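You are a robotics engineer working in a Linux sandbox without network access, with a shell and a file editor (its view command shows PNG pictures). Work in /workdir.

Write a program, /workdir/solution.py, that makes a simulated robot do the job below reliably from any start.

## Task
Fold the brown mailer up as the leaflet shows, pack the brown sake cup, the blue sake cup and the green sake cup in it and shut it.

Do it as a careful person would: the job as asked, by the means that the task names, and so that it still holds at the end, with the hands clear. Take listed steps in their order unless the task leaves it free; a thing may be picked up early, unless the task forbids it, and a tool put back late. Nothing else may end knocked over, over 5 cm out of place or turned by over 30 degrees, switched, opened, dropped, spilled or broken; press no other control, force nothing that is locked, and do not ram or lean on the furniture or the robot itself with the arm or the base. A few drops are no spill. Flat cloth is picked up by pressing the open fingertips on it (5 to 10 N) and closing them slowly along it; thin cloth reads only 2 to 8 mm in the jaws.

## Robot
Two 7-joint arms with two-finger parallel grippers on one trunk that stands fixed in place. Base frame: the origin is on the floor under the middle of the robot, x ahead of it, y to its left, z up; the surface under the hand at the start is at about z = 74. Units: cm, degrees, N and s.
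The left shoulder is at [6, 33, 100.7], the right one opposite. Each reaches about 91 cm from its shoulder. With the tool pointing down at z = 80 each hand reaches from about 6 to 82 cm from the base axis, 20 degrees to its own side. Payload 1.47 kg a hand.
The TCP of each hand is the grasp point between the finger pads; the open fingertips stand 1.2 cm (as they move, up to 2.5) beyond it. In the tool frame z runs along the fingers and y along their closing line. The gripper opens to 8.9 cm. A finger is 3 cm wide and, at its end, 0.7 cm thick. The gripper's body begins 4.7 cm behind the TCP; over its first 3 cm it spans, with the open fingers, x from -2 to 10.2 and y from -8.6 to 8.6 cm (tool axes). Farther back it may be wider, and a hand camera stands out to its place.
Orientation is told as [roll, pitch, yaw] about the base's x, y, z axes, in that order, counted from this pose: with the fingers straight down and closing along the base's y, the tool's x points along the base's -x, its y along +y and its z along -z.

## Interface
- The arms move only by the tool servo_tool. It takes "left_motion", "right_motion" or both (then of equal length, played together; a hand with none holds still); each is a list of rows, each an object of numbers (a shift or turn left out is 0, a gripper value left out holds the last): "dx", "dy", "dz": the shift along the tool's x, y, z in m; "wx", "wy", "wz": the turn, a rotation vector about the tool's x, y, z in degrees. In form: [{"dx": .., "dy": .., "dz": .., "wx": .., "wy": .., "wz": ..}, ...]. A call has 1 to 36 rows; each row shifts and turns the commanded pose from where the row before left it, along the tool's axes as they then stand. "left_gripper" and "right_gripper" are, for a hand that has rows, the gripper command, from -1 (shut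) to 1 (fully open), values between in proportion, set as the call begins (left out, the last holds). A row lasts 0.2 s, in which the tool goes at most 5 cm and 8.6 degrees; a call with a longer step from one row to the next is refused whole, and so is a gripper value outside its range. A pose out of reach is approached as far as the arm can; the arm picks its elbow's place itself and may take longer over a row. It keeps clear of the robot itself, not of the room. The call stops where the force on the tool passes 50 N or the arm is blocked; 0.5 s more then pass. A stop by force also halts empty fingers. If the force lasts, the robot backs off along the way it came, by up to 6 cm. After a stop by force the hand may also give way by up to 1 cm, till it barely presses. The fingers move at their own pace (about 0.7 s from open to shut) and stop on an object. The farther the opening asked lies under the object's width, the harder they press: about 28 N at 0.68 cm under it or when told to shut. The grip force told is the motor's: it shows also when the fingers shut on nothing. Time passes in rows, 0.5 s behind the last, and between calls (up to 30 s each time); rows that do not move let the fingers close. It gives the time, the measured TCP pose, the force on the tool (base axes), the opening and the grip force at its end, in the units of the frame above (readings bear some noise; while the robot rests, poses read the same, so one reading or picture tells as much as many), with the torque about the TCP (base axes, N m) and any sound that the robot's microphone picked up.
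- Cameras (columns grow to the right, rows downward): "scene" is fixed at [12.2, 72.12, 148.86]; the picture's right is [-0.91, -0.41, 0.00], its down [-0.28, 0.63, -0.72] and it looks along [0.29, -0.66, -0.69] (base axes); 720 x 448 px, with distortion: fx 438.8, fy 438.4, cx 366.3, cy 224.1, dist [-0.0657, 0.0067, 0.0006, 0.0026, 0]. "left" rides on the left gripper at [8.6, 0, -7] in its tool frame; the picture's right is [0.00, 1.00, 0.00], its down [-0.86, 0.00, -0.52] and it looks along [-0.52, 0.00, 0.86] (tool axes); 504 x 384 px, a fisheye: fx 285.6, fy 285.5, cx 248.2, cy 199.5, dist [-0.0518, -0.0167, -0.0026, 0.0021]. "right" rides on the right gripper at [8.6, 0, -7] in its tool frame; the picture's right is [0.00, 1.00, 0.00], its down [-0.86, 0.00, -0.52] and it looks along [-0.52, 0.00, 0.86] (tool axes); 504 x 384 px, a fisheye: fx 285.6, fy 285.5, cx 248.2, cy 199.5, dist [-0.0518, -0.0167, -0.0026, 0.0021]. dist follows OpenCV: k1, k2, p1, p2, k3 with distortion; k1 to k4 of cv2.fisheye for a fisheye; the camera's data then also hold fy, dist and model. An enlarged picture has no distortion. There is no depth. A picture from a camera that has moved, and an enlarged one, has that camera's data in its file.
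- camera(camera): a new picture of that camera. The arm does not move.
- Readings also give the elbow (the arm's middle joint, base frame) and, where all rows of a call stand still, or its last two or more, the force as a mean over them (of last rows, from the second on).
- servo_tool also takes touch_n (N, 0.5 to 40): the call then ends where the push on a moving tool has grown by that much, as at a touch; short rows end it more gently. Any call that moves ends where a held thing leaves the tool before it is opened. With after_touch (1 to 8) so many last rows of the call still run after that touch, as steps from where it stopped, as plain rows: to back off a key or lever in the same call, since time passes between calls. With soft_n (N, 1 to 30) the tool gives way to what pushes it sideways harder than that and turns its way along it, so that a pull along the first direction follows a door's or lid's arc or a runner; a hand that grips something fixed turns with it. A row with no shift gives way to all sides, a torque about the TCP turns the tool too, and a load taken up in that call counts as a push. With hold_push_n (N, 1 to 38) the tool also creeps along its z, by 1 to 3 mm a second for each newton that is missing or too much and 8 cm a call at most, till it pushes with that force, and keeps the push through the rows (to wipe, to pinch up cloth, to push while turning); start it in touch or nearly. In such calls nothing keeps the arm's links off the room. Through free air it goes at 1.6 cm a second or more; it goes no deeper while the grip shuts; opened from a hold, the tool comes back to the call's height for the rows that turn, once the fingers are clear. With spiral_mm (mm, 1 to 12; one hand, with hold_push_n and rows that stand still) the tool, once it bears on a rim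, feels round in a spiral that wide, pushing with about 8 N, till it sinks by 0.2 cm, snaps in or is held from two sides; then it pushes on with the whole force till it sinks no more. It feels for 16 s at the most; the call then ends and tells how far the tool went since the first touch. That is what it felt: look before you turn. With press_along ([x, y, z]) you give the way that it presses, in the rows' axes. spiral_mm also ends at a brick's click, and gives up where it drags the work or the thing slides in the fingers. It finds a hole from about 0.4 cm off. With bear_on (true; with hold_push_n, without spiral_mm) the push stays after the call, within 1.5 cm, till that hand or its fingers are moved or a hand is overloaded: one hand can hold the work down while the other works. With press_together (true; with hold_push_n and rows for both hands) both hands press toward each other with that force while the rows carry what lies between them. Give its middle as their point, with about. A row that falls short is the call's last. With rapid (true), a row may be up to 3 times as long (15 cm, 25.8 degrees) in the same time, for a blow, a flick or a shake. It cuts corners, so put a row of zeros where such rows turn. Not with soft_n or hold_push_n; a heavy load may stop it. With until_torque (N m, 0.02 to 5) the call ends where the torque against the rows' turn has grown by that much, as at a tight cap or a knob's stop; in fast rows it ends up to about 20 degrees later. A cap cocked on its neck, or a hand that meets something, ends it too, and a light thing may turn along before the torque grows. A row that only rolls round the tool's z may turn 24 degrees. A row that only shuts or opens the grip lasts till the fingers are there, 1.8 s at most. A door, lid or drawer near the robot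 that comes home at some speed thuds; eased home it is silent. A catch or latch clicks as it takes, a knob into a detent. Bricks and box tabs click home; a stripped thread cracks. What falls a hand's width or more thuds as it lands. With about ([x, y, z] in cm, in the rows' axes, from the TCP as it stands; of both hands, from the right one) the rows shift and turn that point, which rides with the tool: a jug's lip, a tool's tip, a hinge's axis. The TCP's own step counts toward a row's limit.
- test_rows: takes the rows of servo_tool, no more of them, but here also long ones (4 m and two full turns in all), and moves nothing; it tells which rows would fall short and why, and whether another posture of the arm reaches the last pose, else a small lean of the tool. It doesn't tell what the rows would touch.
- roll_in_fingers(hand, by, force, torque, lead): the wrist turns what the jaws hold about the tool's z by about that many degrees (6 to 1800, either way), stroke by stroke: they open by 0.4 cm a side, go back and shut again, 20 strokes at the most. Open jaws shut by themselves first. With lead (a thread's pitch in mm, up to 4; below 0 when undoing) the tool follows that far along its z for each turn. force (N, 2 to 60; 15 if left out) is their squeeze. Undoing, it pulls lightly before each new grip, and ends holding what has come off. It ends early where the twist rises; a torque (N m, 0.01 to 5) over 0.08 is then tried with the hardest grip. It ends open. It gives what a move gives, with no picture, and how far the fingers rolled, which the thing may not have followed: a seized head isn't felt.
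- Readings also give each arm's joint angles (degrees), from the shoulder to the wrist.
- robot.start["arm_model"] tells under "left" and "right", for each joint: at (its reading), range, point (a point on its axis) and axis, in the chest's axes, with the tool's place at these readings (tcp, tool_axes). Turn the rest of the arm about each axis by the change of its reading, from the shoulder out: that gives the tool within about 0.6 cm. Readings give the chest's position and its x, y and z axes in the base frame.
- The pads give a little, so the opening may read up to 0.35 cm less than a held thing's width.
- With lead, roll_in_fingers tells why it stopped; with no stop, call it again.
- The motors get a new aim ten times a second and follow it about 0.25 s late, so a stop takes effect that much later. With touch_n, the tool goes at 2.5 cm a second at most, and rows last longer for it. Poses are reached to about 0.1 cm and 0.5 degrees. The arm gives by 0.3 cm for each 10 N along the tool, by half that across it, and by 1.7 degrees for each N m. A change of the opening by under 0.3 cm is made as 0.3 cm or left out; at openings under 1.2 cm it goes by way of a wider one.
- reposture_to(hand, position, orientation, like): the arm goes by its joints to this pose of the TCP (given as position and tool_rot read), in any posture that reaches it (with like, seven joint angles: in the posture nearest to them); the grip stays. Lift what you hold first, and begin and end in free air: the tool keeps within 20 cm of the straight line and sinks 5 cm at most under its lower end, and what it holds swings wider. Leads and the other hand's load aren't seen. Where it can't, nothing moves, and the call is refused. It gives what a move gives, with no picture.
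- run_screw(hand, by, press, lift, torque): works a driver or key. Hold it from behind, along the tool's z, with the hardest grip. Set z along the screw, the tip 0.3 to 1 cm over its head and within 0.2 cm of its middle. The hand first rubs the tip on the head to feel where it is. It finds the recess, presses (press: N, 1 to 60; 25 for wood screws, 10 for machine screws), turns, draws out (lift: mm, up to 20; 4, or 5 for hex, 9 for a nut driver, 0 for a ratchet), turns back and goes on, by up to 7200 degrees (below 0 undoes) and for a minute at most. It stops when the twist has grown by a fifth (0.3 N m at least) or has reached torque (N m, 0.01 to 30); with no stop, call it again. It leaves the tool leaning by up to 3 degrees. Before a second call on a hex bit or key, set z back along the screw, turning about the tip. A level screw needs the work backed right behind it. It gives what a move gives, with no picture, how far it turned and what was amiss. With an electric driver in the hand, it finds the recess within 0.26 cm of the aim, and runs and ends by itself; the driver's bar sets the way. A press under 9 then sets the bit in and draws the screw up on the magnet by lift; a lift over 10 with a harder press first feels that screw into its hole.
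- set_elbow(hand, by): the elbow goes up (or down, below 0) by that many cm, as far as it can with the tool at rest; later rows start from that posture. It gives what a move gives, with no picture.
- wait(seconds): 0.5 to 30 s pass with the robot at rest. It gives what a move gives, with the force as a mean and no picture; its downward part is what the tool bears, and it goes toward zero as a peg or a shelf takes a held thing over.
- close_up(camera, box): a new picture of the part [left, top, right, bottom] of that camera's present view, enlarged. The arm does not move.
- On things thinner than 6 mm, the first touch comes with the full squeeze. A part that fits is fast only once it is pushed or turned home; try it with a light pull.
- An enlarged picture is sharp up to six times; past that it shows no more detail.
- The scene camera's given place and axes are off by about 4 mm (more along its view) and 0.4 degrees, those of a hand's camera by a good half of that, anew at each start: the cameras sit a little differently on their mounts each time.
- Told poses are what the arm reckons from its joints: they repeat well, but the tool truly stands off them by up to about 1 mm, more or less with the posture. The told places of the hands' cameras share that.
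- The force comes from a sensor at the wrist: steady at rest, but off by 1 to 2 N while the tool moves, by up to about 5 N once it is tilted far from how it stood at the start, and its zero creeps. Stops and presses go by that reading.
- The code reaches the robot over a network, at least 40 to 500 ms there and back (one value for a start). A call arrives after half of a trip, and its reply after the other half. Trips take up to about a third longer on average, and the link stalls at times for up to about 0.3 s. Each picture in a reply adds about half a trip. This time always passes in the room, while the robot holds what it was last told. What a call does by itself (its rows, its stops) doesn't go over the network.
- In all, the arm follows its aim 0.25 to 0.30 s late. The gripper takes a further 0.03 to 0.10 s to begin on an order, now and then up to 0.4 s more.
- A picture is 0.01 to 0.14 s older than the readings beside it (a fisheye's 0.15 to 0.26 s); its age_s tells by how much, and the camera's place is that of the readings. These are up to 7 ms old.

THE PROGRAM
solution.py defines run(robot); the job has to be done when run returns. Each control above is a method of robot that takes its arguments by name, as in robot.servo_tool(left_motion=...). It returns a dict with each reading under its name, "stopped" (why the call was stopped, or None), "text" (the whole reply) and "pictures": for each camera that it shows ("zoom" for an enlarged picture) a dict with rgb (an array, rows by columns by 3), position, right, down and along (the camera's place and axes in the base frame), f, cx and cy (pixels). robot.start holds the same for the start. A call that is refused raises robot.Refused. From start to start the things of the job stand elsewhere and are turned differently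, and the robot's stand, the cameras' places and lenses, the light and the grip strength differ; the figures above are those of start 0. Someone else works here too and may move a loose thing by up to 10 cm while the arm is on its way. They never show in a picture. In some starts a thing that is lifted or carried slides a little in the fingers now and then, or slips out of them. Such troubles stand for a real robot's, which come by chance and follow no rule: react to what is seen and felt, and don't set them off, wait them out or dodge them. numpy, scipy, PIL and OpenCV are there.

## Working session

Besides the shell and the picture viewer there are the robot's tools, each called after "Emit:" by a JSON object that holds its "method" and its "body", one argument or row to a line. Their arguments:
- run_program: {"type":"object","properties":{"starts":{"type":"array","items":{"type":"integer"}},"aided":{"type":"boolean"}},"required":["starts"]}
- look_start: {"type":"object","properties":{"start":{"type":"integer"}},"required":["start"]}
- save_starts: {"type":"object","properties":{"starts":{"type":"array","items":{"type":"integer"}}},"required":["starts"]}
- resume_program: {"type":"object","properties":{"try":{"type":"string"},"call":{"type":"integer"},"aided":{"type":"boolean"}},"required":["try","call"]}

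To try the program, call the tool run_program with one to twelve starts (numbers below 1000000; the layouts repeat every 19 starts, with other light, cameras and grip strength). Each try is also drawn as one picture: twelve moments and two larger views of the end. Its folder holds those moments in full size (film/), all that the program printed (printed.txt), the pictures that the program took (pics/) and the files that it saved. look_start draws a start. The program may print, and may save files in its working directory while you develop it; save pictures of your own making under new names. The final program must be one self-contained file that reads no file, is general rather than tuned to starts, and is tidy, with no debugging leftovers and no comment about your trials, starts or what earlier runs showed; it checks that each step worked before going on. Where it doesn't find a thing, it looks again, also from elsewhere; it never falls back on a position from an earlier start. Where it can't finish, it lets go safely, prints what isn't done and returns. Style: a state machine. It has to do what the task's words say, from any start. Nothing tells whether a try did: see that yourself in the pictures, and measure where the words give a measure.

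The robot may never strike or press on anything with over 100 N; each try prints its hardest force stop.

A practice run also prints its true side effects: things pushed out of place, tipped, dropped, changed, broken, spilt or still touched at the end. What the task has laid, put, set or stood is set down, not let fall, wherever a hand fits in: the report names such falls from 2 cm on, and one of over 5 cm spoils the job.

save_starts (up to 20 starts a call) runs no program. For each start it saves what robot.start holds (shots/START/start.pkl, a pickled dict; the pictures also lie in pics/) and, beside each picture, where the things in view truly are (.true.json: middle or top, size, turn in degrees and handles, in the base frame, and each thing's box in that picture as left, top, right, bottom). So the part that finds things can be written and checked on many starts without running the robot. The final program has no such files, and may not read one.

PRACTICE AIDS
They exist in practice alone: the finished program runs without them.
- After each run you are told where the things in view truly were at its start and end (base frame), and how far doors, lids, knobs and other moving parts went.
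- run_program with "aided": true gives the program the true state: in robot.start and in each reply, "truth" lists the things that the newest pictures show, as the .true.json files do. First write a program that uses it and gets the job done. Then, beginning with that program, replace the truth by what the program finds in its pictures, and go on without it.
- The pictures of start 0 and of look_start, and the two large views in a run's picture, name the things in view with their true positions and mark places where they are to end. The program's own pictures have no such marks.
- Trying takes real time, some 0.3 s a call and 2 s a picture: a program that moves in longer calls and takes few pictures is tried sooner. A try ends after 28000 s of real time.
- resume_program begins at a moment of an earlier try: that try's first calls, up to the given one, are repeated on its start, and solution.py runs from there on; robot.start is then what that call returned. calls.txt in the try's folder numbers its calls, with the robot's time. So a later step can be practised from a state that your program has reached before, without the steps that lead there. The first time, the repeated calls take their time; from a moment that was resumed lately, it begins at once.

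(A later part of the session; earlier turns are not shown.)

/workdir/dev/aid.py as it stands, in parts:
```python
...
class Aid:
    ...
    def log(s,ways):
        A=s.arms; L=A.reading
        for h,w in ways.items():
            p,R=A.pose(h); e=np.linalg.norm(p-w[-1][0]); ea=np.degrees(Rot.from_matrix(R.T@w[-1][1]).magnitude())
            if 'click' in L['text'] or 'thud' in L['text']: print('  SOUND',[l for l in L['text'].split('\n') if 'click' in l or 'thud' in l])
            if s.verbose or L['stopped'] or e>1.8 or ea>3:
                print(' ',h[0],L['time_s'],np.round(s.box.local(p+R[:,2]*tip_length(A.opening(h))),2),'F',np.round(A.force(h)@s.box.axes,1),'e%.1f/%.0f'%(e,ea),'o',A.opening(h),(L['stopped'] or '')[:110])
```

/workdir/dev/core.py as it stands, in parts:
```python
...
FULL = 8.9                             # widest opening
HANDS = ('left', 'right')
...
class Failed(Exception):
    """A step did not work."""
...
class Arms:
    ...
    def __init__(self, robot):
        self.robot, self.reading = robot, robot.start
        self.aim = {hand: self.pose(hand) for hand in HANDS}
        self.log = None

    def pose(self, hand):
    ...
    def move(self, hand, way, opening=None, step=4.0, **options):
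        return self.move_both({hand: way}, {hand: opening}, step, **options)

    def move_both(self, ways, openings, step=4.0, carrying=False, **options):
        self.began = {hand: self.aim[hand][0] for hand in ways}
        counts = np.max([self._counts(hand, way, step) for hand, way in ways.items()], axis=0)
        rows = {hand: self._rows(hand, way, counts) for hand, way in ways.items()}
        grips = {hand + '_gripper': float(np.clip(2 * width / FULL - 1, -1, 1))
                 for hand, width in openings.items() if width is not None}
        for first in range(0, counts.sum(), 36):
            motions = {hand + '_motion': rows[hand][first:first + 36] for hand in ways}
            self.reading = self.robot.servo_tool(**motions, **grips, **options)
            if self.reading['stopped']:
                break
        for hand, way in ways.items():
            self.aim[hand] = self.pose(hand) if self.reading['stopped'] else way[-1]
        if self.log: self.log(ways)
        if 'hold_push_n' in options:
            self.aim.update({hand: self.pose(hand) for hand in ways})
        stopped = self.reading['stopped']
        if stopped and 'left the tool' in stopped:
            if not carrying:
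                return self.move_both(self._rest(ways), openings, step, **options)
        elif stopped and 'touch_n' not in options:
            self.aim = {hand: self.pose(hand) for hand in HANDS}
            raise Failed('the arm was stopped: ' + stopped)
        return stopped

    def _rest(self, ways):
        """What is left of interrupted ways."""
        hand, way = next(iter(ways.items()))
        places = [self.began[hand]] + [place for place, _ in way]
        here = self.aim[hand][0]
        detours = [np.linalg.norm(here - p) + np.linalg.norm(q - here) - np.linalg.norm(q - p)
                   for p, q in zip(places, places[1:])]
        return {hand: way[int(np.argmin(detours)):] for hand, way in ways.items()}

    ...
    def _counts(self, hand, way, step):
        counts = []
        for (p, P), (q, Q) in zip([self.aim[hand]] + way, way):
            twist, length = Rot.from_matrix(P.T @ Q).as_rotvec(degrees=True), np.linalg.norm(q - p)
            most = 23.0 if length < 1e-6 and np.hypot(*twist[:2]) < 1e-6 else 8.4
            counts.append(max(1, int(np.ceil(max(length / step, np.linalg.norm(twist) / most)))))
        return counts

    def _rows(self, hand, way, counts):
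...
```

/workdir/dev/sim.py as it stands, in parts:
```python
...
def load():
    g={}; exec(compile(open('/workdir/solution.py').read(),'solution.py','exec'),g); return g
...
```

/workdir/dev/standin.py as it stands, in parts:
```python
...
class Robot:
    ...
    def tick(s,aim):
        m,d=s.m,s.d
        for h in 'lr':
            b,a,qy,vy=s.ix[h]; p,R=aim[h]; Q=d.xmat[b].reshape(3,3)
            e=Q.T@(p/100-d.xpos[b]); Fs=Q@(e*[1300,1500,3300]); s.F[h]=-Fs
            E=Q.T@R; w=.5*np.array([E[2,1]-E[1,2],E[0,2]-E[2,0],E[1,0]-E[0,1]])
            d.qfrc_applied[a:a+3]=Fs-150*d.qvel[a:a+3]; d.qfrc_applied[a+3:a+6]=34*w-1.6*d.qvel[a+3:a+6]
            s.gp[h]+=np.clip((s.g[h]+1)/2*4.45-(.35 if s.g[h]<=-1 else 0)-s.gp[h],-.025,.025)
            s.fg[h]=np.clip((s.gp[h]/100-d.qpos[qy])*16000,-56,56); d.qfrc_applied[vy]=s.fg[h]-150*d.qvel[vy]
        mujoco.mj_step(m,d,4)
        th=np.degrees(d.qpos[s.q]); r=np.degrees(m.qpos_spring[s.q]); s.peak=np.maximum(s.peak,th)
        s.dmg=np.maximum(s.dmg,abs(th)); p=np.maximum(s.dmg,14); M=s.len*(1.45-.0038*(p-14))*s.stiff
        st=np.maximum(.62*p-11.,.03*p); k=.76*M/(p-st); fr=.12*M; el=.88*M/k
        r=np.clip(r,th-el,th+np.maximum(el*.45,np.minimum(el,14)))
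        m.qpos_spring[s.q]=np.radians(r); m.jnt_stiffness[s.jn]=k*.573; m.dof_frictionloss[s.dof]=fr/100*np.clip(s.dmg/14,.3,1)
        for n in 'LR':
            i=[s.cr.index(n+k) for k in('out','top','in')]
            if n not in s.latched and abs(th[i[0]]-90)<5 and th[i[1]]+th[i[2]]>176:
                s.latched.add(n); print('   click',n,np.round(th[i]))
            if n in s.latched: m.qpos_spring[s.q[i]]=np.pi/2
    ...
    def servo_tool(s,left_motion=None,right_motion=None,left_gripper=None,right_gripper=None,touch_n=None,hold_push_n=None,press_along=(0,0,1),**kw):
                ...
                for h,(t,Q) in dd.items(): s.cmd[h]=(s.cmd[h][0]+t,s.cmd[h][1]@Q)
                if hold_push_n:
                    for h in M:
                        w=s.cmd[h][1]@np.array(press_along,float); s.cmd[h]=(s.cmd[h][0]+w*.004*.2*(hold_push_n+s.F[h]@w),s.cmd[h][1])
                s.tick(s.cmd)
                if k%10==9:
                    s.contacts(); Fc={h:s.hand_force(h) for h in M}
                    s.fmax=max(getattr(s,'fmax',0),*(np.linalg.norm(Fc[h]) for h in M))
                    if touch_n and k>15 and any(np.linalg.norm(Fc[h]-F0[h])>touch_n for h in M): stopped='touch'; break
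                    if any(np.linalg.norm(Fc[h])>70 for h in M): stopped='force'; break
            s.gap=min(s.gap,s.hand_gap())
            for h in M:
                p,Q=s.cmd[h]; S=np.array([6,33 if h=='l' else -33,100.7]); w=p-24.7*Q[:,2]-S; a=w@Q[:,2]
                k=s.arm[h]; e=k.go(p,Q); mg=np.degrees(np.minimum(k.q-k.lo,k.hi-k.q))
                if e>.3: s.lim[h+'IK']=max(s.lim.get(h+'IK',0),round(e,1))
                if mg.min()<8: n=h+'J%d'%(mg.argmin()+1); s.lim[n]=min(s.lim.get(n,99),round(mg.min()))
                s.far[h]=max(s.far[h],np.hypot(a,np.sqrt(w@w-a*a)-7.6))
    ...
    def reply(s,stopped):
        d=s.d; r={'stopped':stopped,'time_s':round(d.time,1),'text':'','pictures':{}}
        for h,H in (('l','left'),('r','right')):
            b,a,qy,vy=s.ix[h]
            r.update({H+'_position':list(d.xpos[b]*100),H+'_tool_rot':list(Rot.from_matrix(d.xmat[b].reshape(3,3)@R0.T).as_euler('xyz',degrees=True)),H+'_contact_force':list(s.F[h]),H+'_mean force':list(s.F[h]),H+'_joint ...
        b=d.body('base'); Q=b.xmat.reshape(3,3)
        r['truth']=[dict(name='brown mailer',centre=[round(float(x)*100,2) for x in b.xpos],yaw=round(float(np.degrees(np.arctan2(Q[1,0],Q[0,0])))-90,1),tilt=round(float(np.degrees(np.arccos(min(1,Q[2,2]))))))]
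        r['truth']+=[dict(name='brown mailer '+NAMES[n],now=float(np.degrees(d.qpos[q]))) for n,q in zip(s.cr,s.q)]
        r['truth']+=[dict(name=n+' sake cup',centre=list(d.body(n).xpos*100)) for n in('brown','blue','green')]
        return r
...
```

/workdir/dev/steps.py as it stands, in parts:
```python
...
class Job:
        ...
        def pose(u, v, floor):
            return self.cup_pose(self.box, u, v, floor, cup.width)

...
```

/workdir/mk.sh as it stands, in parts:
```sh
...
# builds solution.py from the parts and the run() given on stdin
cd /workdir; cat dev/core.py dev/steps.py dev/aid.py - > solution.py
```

Emit:
{"method": "resume_program", "body": {
  "try": "033_start0",
  "call": 497,
  "aided": true
}}

```text
start 0: the program ran to its end; ended at 930 s after 21 calls; force stops 0; side effects: cup box left side is still touched; cup box left roll is still touched; picture: runs/034_start0/film.png
truly, at the start (base frame, cm): brown mailer middle [34.2, 15.7, 74.1], turned -75.0 degrees; sake cup middle [47.5, -21.8, 76.8], turned -96.0 degrees; brown mailer inside top [34.6, 15.8, 74.3], turned -75.0 degrees; sake cup middle [39.0, -20.9, 76.8], turned -96.0 degrees; sake cup middle [30.6, -19.9, 76.8], turned -96.0 degrees; brown mailer right back ear middle [45.1, 6.4, 74.1], turned to 0.0 degrees (shut 90.0, open 0.0); brown mailer back wall middle [42.2, 17.8, 74.1], turned to -0.0 degrees (shut 90.0, open 0.0); brown mailer right lid wing middle [52.9, 9.3, 74.1], turned to 0.0 degrees (shut 90.0, open 0.0); brown mailer lid middle [50.1, 19.9, 74.1], turned to -0.0 degrees (shut 90.0, open 0.0); brown mailer right outer wall middle [37.6, 3.1, 74.1], turned to -0.0 degrees (shut 90.0, open 0.0); order board middle [39.0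, -20.9, 74.4], turned -96.0 degrees; brown mailer right wall top middle [38.5, -0.3, 74.1], turned to -0.0 degrees (shut 90.0, open 0.0); brown mailer right inner wall middle [39.4, -3.5, 74.1], turned to -0.0 degrees (shut 90.0, open 0.0); brown mailer tuck flap middle [57.6, 22.0, 74.1], turned to -0.0 degrees (shut 90.0, open 0.0); brown mailer right front ear middle [29.4, 2.2, 74.1], turned to -0.0 degrees (shut 90.0, open 0.0); brown mailer front wall middle [26.2, 13.5, 74.1], turned to 0.0 degrees (shut 90.0, open 0.0)
truly, at the end (base frame, cm): brown mailer middle [41.8, 6.9, 74.1], turned -90.0 degrees; sake cup middle [40.5, 2.8, 76.2], turned -52.0 degrees; brown mailer inside top [42.2, 6.9, 74.3], turned -90.0 degrees; brown mailer left wall top middle [41.9, 16.4, 80.4], turned to 92.1 degrees (shut 90.0, open 0.0); brown mailer left outer wall middle [41.9, 16.7, 77.3], turned to 89.6 degrees (shut 90.0, open 0.0); brown mailer left lid wing middle [42.0, 15.3, 78.0], turned to 96.1 degrees (shut 90.0, open 0.0); brown mailer left inner wall middle [41.9, 16.0, 77.4], turned to 87.2 degrees (shut 90.0, open 0.0); brown mailer lid middle [41.9, 6.9, 80.3], turned to 90.7 degrees (shut 90.0, open 0.0); brown mailer left front ear middle [39.0, 16.4, 77.2], turned to 89.4 degrees (shut 90.0, open 0.0); brown mailer tuck flap middle [36.9, 6.9, 77.3], turned to 88.9 degrees (shut 90.0, open 0.0); brown mailer front wall middle [36.6, 6.9, 77.3], turned to 89.3 degrees (shut 90.0, open 0.0); brown mailer right wall top middle [41.8, -2.7, 80.4], turned to 93.7 degrees (shut 90.0, open 0.0); brown mailer right lid wing middle [41.9, -1.5, 78.0], turned to 97.5 degrees (shut 90.0, open 0.0); brown mailer right inner wall middle [41.8, -2.3, 77.3], turned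 to 85.7 degrees (shut 90.0, open 0.0); brown mailer back wall middle [46.9, 6.8, 77.3], turned to 91.1 degrees (shut 90.0, open 0.0); brown mailer right outer wall middle [41.8, -3.0, 77.3], turned to 89.6 degrees (shut 90.0, open 0.0)
truly, parts that move: brown mailer right back ear turns from 90 (shut) to 0 (open) degrees: 0 at the start, 0 to 0 on the way, 0 at the end; brown mailer back wall turns from 90 (shut) to 0 (open) degrees: -0 at the start, -0 to 91.2 on the way, 91.1 at the end; brown mailer right lid wing turns from 90 (shut) to 0 (open) degrees: 0 at the start, 0 to 166.1 on the way, 97.5 at the end; brown mailer lid turns from 90 (shut) to 0 (open) degrees: -0 at the start, -2.8 to 91.5 on the way, 90.7 at the end; brown mailer right outer wall turns from 90 (shut) to 0 (open) degrees: -0 at the start, -0 to 89.6 on the way, 89.6 at the end; brown mailer right wall top turns from 90 (shut) to 0 (open) degrees: -0 at the start, -0 to 93.8 on the way, 93.7 at the end; brown mailer right inner wall turns from 90 (shut) to 0 (open) degrees: -0 at the start, -0 to 85.7 on the way, 85.7 at the end; brown mailer tuck flap turns from 90 (shut) to 0 (open) degrees: -0 at the start, -0 to 139.4 on the way, 88.9 at the end
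  r 822.6 [-3.95 -1.08  7.15] F [ 0.4 -0.5  0. ] e0.1/0 o 0.0 
T z7.2 823s (41.8 6.8 74.1 y0 t0) F(0 0 17|0 -0 0) f=89 Lfe=89 Lin=87 Llidw=96 Lout=90 Ltop=92 lid=91 Rin=86 Rlidw=98 Rtop=94 tuck=88
  r 824.3 [-3.91 -1.05  6.59] F [ 0.4 -0.5 -0.1] e0.1/0 o 0.0 
T z6.6 824s (41.8 6.8 74.1 y0 t0) F(0 0 17|0 -0 -0) 
  r 825.8 [-3.96 -1.05  6.32] F [ 0.5 -0.6  0. ] e0.1/0 o 0.0 
T z6.3 826s (41.8 6.8 74.1 y0 t0) F(0 0 17|0 -1 0) 
  r 827.4 [-3.94 -1.03  6.2 ] F [-0.1 -1.2  4.1] e0.2/0 o 0.0 
T z6.0 827s (41.8 6.8 74.1 y0 t0) F(1 0 17|-0 -1 4) 
  r 828.9 [-3.93 -1.04  6.18] F [-2.8 -3.9 10.8] e0.5/0 o 0.0 
T z5.7 829s (41.8 6.8 74.1 y0 t0) F(1 0 17|-3 -4 11) 
  r 832.0 [-3.97 -1.04 10.  ] F [ 0.4 -0.7 -0.4] e0.1/0 o 0.0 
T rel 832s (41.8 6.8 74.1 y0 t0) F(1 0 17|0 -1 -0) 
  r 834.7 [-3.88 -1.06  6.2 ] F [-1.2 -3.6  7.7] e0.3/0 o 0.0 
T dwell 835s (41.8 6.9 74.1 y0 t0) F(1 0 17|-1 -4 8) 
  r 899.1 [-3.94 -1.19  9.94] F [ 0.4 -0.4 -0.2] e0.1/0 o 0.0 
T rel 899s (41.8 6.9 74.1 y0 t0) F(1 1 18|0 -0 -0) 
T later 899s (41.8 6.9 74.1 y0 t0) F(1 1 18|0 -0 -0)
```

```bash
cd /workdir
cat montage.py; python3 montage.py tmp/m.png 5 0.55 $(for i in $(seq 0 18); do echo shots/$i/pics/*left.png; done)
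```

```text
import sys, numpy as np, cv2
from PIL import Image
def mont(files, out, cols=3, scale=1.0):
    ims=[np.array(Image.open(f).convert('RGB')) for f in files]
    h=max(i.shape[0] for i in ims); w=max(i.shape[1] for i in ims)
    rows=(len(ims)+cols-1)//cols
    M=np.zeros((rows*h,cols*w,3),np.uint8)
    for k,i in enumerate(ims):
        r,c=divmod(k,cols); M[r*h:r*h+i.shape[0],c*w:c*w+i.shape[1]]=i
        cv2.putText(M,files[k][-34:],(c*w+3,r*h+14),0,0.45,(255,255,0),1)
    if scale!=1: M=cv2.resize(M,None,fx=scale,fy=scale,interpolation=cv2.INTER_AREA)
    Image.fromarray(M).save(out)
if __name__=='__main__':
    mont(sys.argv[4:],sys.argv[1],int(sys.argv[2]),float(sys.argv[3]))
```

View /workdir/tmp/m.png

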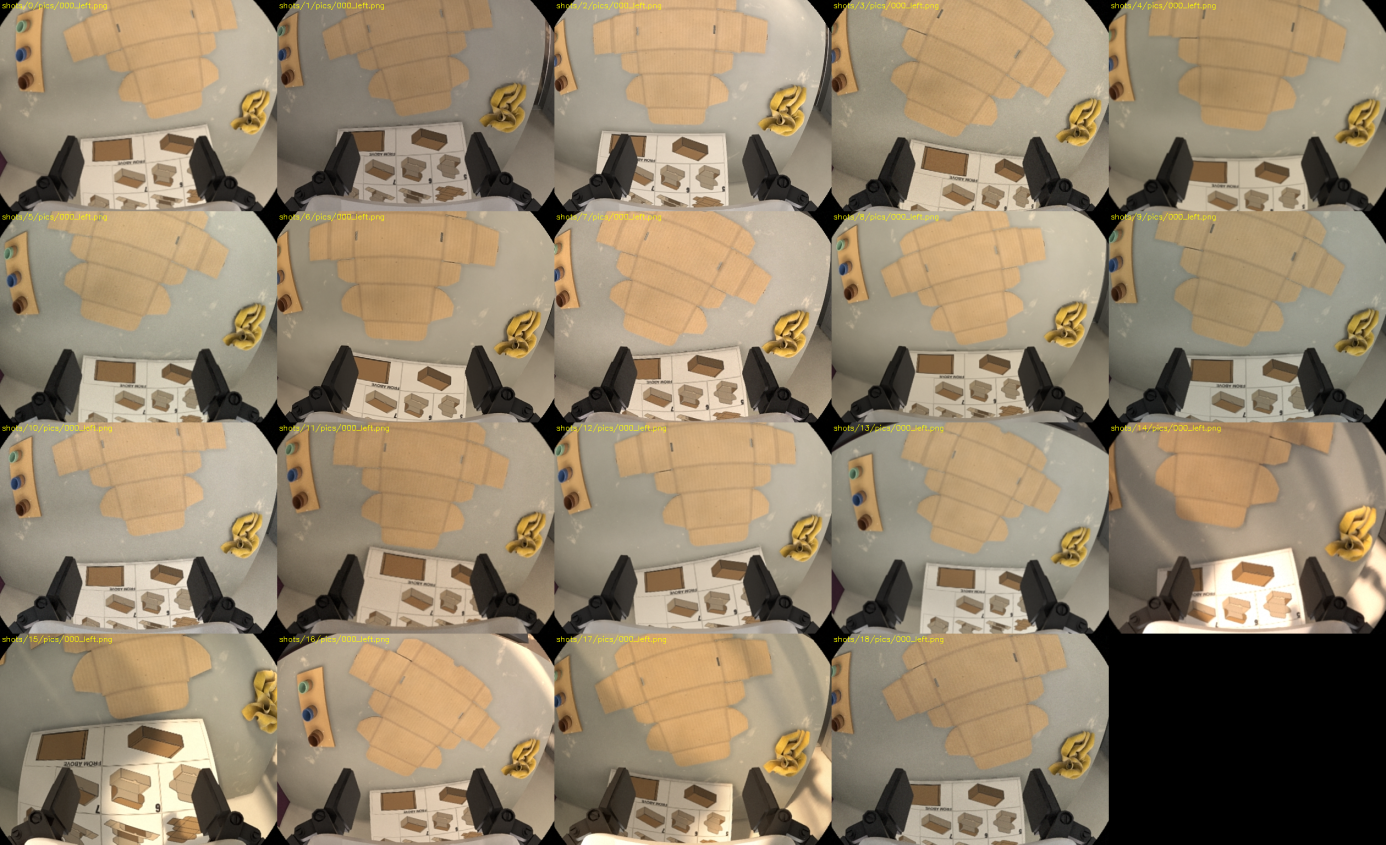

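```bash
cd /workdir && cp dev/steps.py dev/steps_old.py && cp dev/core.py dev/core_old.py && python3 - <<'E'
c=open('dev/core.py').read()
a=c.index("    def move_both("); b=c.index("    def _rest(")
c=c[:a]+'''    def move_both(self, ways, openings, step=4.0, carrying=False, **options):
        """Plays the ways together. Returns whether a touch that was asked for has ended them."""
        before = dict(self.aim)
        counts = np.max([self._counts(hand, way, step) for hand, way in ways.items()], axis=0)
        rows = {hand: self._rows(hand, way, counts) for hand, way in ways.items()}
        grips = {hand + '_gripper': float(np.clip(2 * width / FULL - 1, -1, 1))
                 for hand, width in openings.items() if width is not None}
        for first in range(0, counts.sum(), 36):
            motions = {hand + '_motion': rows[hand][first:first + 36] for hand in ways}
            self.reading = self.robot.servo_tool(**motions, **grips, **options)
            if self.reading['stopped']:
                break
        stopped = self.reading['stopped'] or ''
        self.clicks += 'click' in self.reading['text']
        for hand, way in ways.items():
            self.aim[hand] = self.pose(hand) if stopped or 'hold_push_n' in options else way[-1]
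        if self.log: self.log(ways)
        if not stopped or 'as much as was asked' in stopped:
            return bool(stopped)
        self.aim = {hand: self.pose(hand) for hand in HANDS}
        if carrying or 'left the tool' not in stopped:
            raise Failed('the arm was stopped: ' + stopped)
        for hand in set(HANDS) - set(ways):
            self.move(hand, [before[hand]])
        return self.move_both(self._rest(ways, before), openings, step, **options)

'''+c[b:]
c=c.replace("def _rest(self, ways):","def _rest(self, ways, before):").replace("[self.began[hand]] + [place for place, _ in way]","[place for place, _ in [before[hand]] + way]")
c=c.replace("        self.log = None\n","        self.clicks = 0\n        self.log = None\n")
open('dev/core.py','w').write(c)
s=open('dev/standin.py').read()
s=s.replace("stopped='touch'","stopped='changed by as much as was asked'").replace("print('   click',n,np.round(th[i]))","s.heard='heard: click'").replace("'text':'',","'text':vars(s).pop('heard',''),")
s=s.replace("centre=list(d.body(n).xpos*100)) for n in('brown','blue','green')]","centre=list(d.body(n).xpos*100),size=[w,w,3.8]) for n,w in(('brown',4.4),('blue',4.0),('green',3.6))]")
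open('dev/standin.py','w').write(s)
E
python3 -c "
import json
for t in json.load(open('shots/0/pics/000_left.true.json')):
    if 'cup' in t['name'] or 'board' in t['name'] or 'front wall' in t['name']: print(t)
"; cat shots/0/pics/000_left.json; grep -h "force on the tool changed" runs/033_start0/* 2>/dev/null | head -2; ls runs/033_start0/pics | head -4
```

```text
{"position": [36.31, 11.21, 111.69], "right": [-0.0018, 1.0, 0.0012], "down": [0.8557, 0.0009, 0.5174], "along": [0.5174, 0.002, -0.8557], "f": 285.6, "cx": 248.2, "cy": 199.5, "fy": 285.5, "dist": [-0.0518, -0.0167, -0.0026, 0.0021], "model": "fisheye", "age_s": 0.226}  r 623.9 [1.92 0.23 2.5 ] F [ 0.2 -0.7  0.7] e0.4/0 o 3.52 stopped in row 8 (right hand): the force on the tool changed by as much as was asked; the commanded pose now l
  r 645.5 [-1.77  4.43  2.68] F [ 0.5 -0.2  0.3] e0.6/0 o 3.96 stopped in row 7 (right hand): the force on the tool changed by as much as was asked; the commanded pose now l
375_left.json
375_left.png
376_right.json
376_right.pngTraceback (most recent call last):
  File "<string>", line 4, in <module>
    if 'cup' in t['name'] or 'board' in t['name'] or 'front wall' in t['name']: print(t)
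                ~^^^^^^^^
TypeError: string indices must be integers, not 'str'
```

```bash
cd /workdir && python3 -c "
import json,pickle
d=json.load(open('shots/0/pics/000_left.true.json')); print(d.keys())
for k,v in d.items():
    if isinstance(v,list):
        for t in v:
            if 'cup' in t['name'] or 'board' in t['name'] or 'front wall' in t['name']: print(t)
s=pickle.load(open('shots/0/start.pkl','rb')); print(s['pictures']['left'].keys())
"; cat runs/033_start0/pics/375_left.json; echo; ls -la runs/033_start0/ | head; cat lib0.py | grep -n -A16 "^def project"
```

```text
dict_keys(['time_s', 'things'])
{'name': 'sake cup', 'centre': [47.5, -21.8, 76.8], 'size': [4.4, 4.4, 3.8], 'yaw': -96.0, 'tilt': 0, 'foot_top_z': [74.9, 78.7], 'box': [31, 129, 63, 166]}
{'name': 'sake cup', 'centre': [39.0, -20.9, 76.8], 'size': [4.0, 4.0, 3.8], 'yaw': -96.0, 'tilt': 0, 'foot_top_z': [74.9, 78.7], 'box': [24, 79, 60, 117]}
{'name': 'sake cup', 'centre': [30.6, -19.9, 76.8], 'size': [3.6, 3.6, 3.8], 'yaw': -96.0, 'tilt': 0, 'foot_top_z': [74.9, 78.7], 'box': [22, 25, 64, 68]}
{'name': 'order board', 'centre': [39.0, -20.9, 74.4], 'size': [11.0, 26.0, 0.9], 'yaw': -96.0, 'tilt': 0, 'foot_top_z': [74.0, 74.9], 'box': [-3, -7, 117, 175]}
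{'name': 'brown mailer front wall', 'centre': [26.2, 13.5, 74.1], 'moves': 'turns', 'axis': [-0.26, 0.97, 0.0], 'pivot': [29.2, 14.3, 74.1], 'now': 0.0, 'shut_open': [90.0, 0.0], 'box': [183, -48, 351, 25]}
dict_keys(['position', 'right', 'down', 'along', 'f', 'cx', 'cy', 'fy', 'dist', 'model', 'age_s', 'rgb'])
{"position": [47.54, 27.22, 85.32], "right": [0.9993, -0.0001, -0.0361], "down": [0.0356, -0.1529, 0.9876], "along": [-0.0056, -0.9882, -0.1529], "f": 285.6, "cx": 248.2, "cy": 199.5, "fy": 285.5, "dist": [-0.0518, -0.0167, -0.0026, 0.0021], "model": "fisheye", "age_s": 0.235}
total 1408
drwxr-xr-x  4 agent agent    4096 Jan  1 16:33 .
drwxr-xr-x 35 agent agent    4096 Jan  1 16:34 ..
-rw-r--r--  1 agent agent   10468 Jan  1  1970 calls.txt
drwxr-xr-x  2 agent agent    4096 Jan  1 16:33 film
-rw-r--r--  1 agent agent 1373140 Jan  1  1970 film.png
drwxr-xr-x  2 agent agent    4096 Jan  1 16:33 pics
-rw-r--r--  1 agent agent    2576 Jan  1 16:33 printed.txt
-rw-r--r--  1 agent agent   32148 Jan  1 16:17 solution.py
51:def project(c,P):
52-    P=np.atleast_2d(np.array(P,float))-np.array(c['position'])
53-    X=np.stack([P@np.array(c['right']),P@np.array(c['down']),P@np.array(c['along'])],-1)
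54-    x,y=X[:,0]/X[:,2],X[:,1]/X[:,2]
55-    d=c.get('dist')
56-    if d is not None and c.get('model')=='fisheye':
57-        r=np.hypot(X[:,0],X[:,1])+1e-12; t=np.arctan2(r,X[:,2])
58-        td=t*(1+d[0]*t**2+d[1]*t**4+d[2]*t**6+d[3]*t**8)
59-        x,y=X[:,0]/r*td,X[:,1]/r*td
60-    elif d is not None:
61-        r2=x*x+y*y; k=1+d[0]*r2+d[1]*r2**2+d[4]*r2**3
62-        x,y=x*k+2*d[2]*x*y+d[3]*(r2+2*x*x),y*k+d[2]*(r2+2*y*y)+2*d[3]*x*y
63-    return np.stack([c['cx']+c['f']*x,c['cy']+c.get('fy',c['f'])*y],-1)
64-def zoom_at(robot,cam,c,P,w):
65-    u,v=project(c,P)[0]
66-    H,W=c['rgb'].shape[:2]; h=w*H/W if cam=='scene' else w
67-    u=min(max(u,w/2),W-w/2); v=min(max(v,h/2),H-h/2)
```

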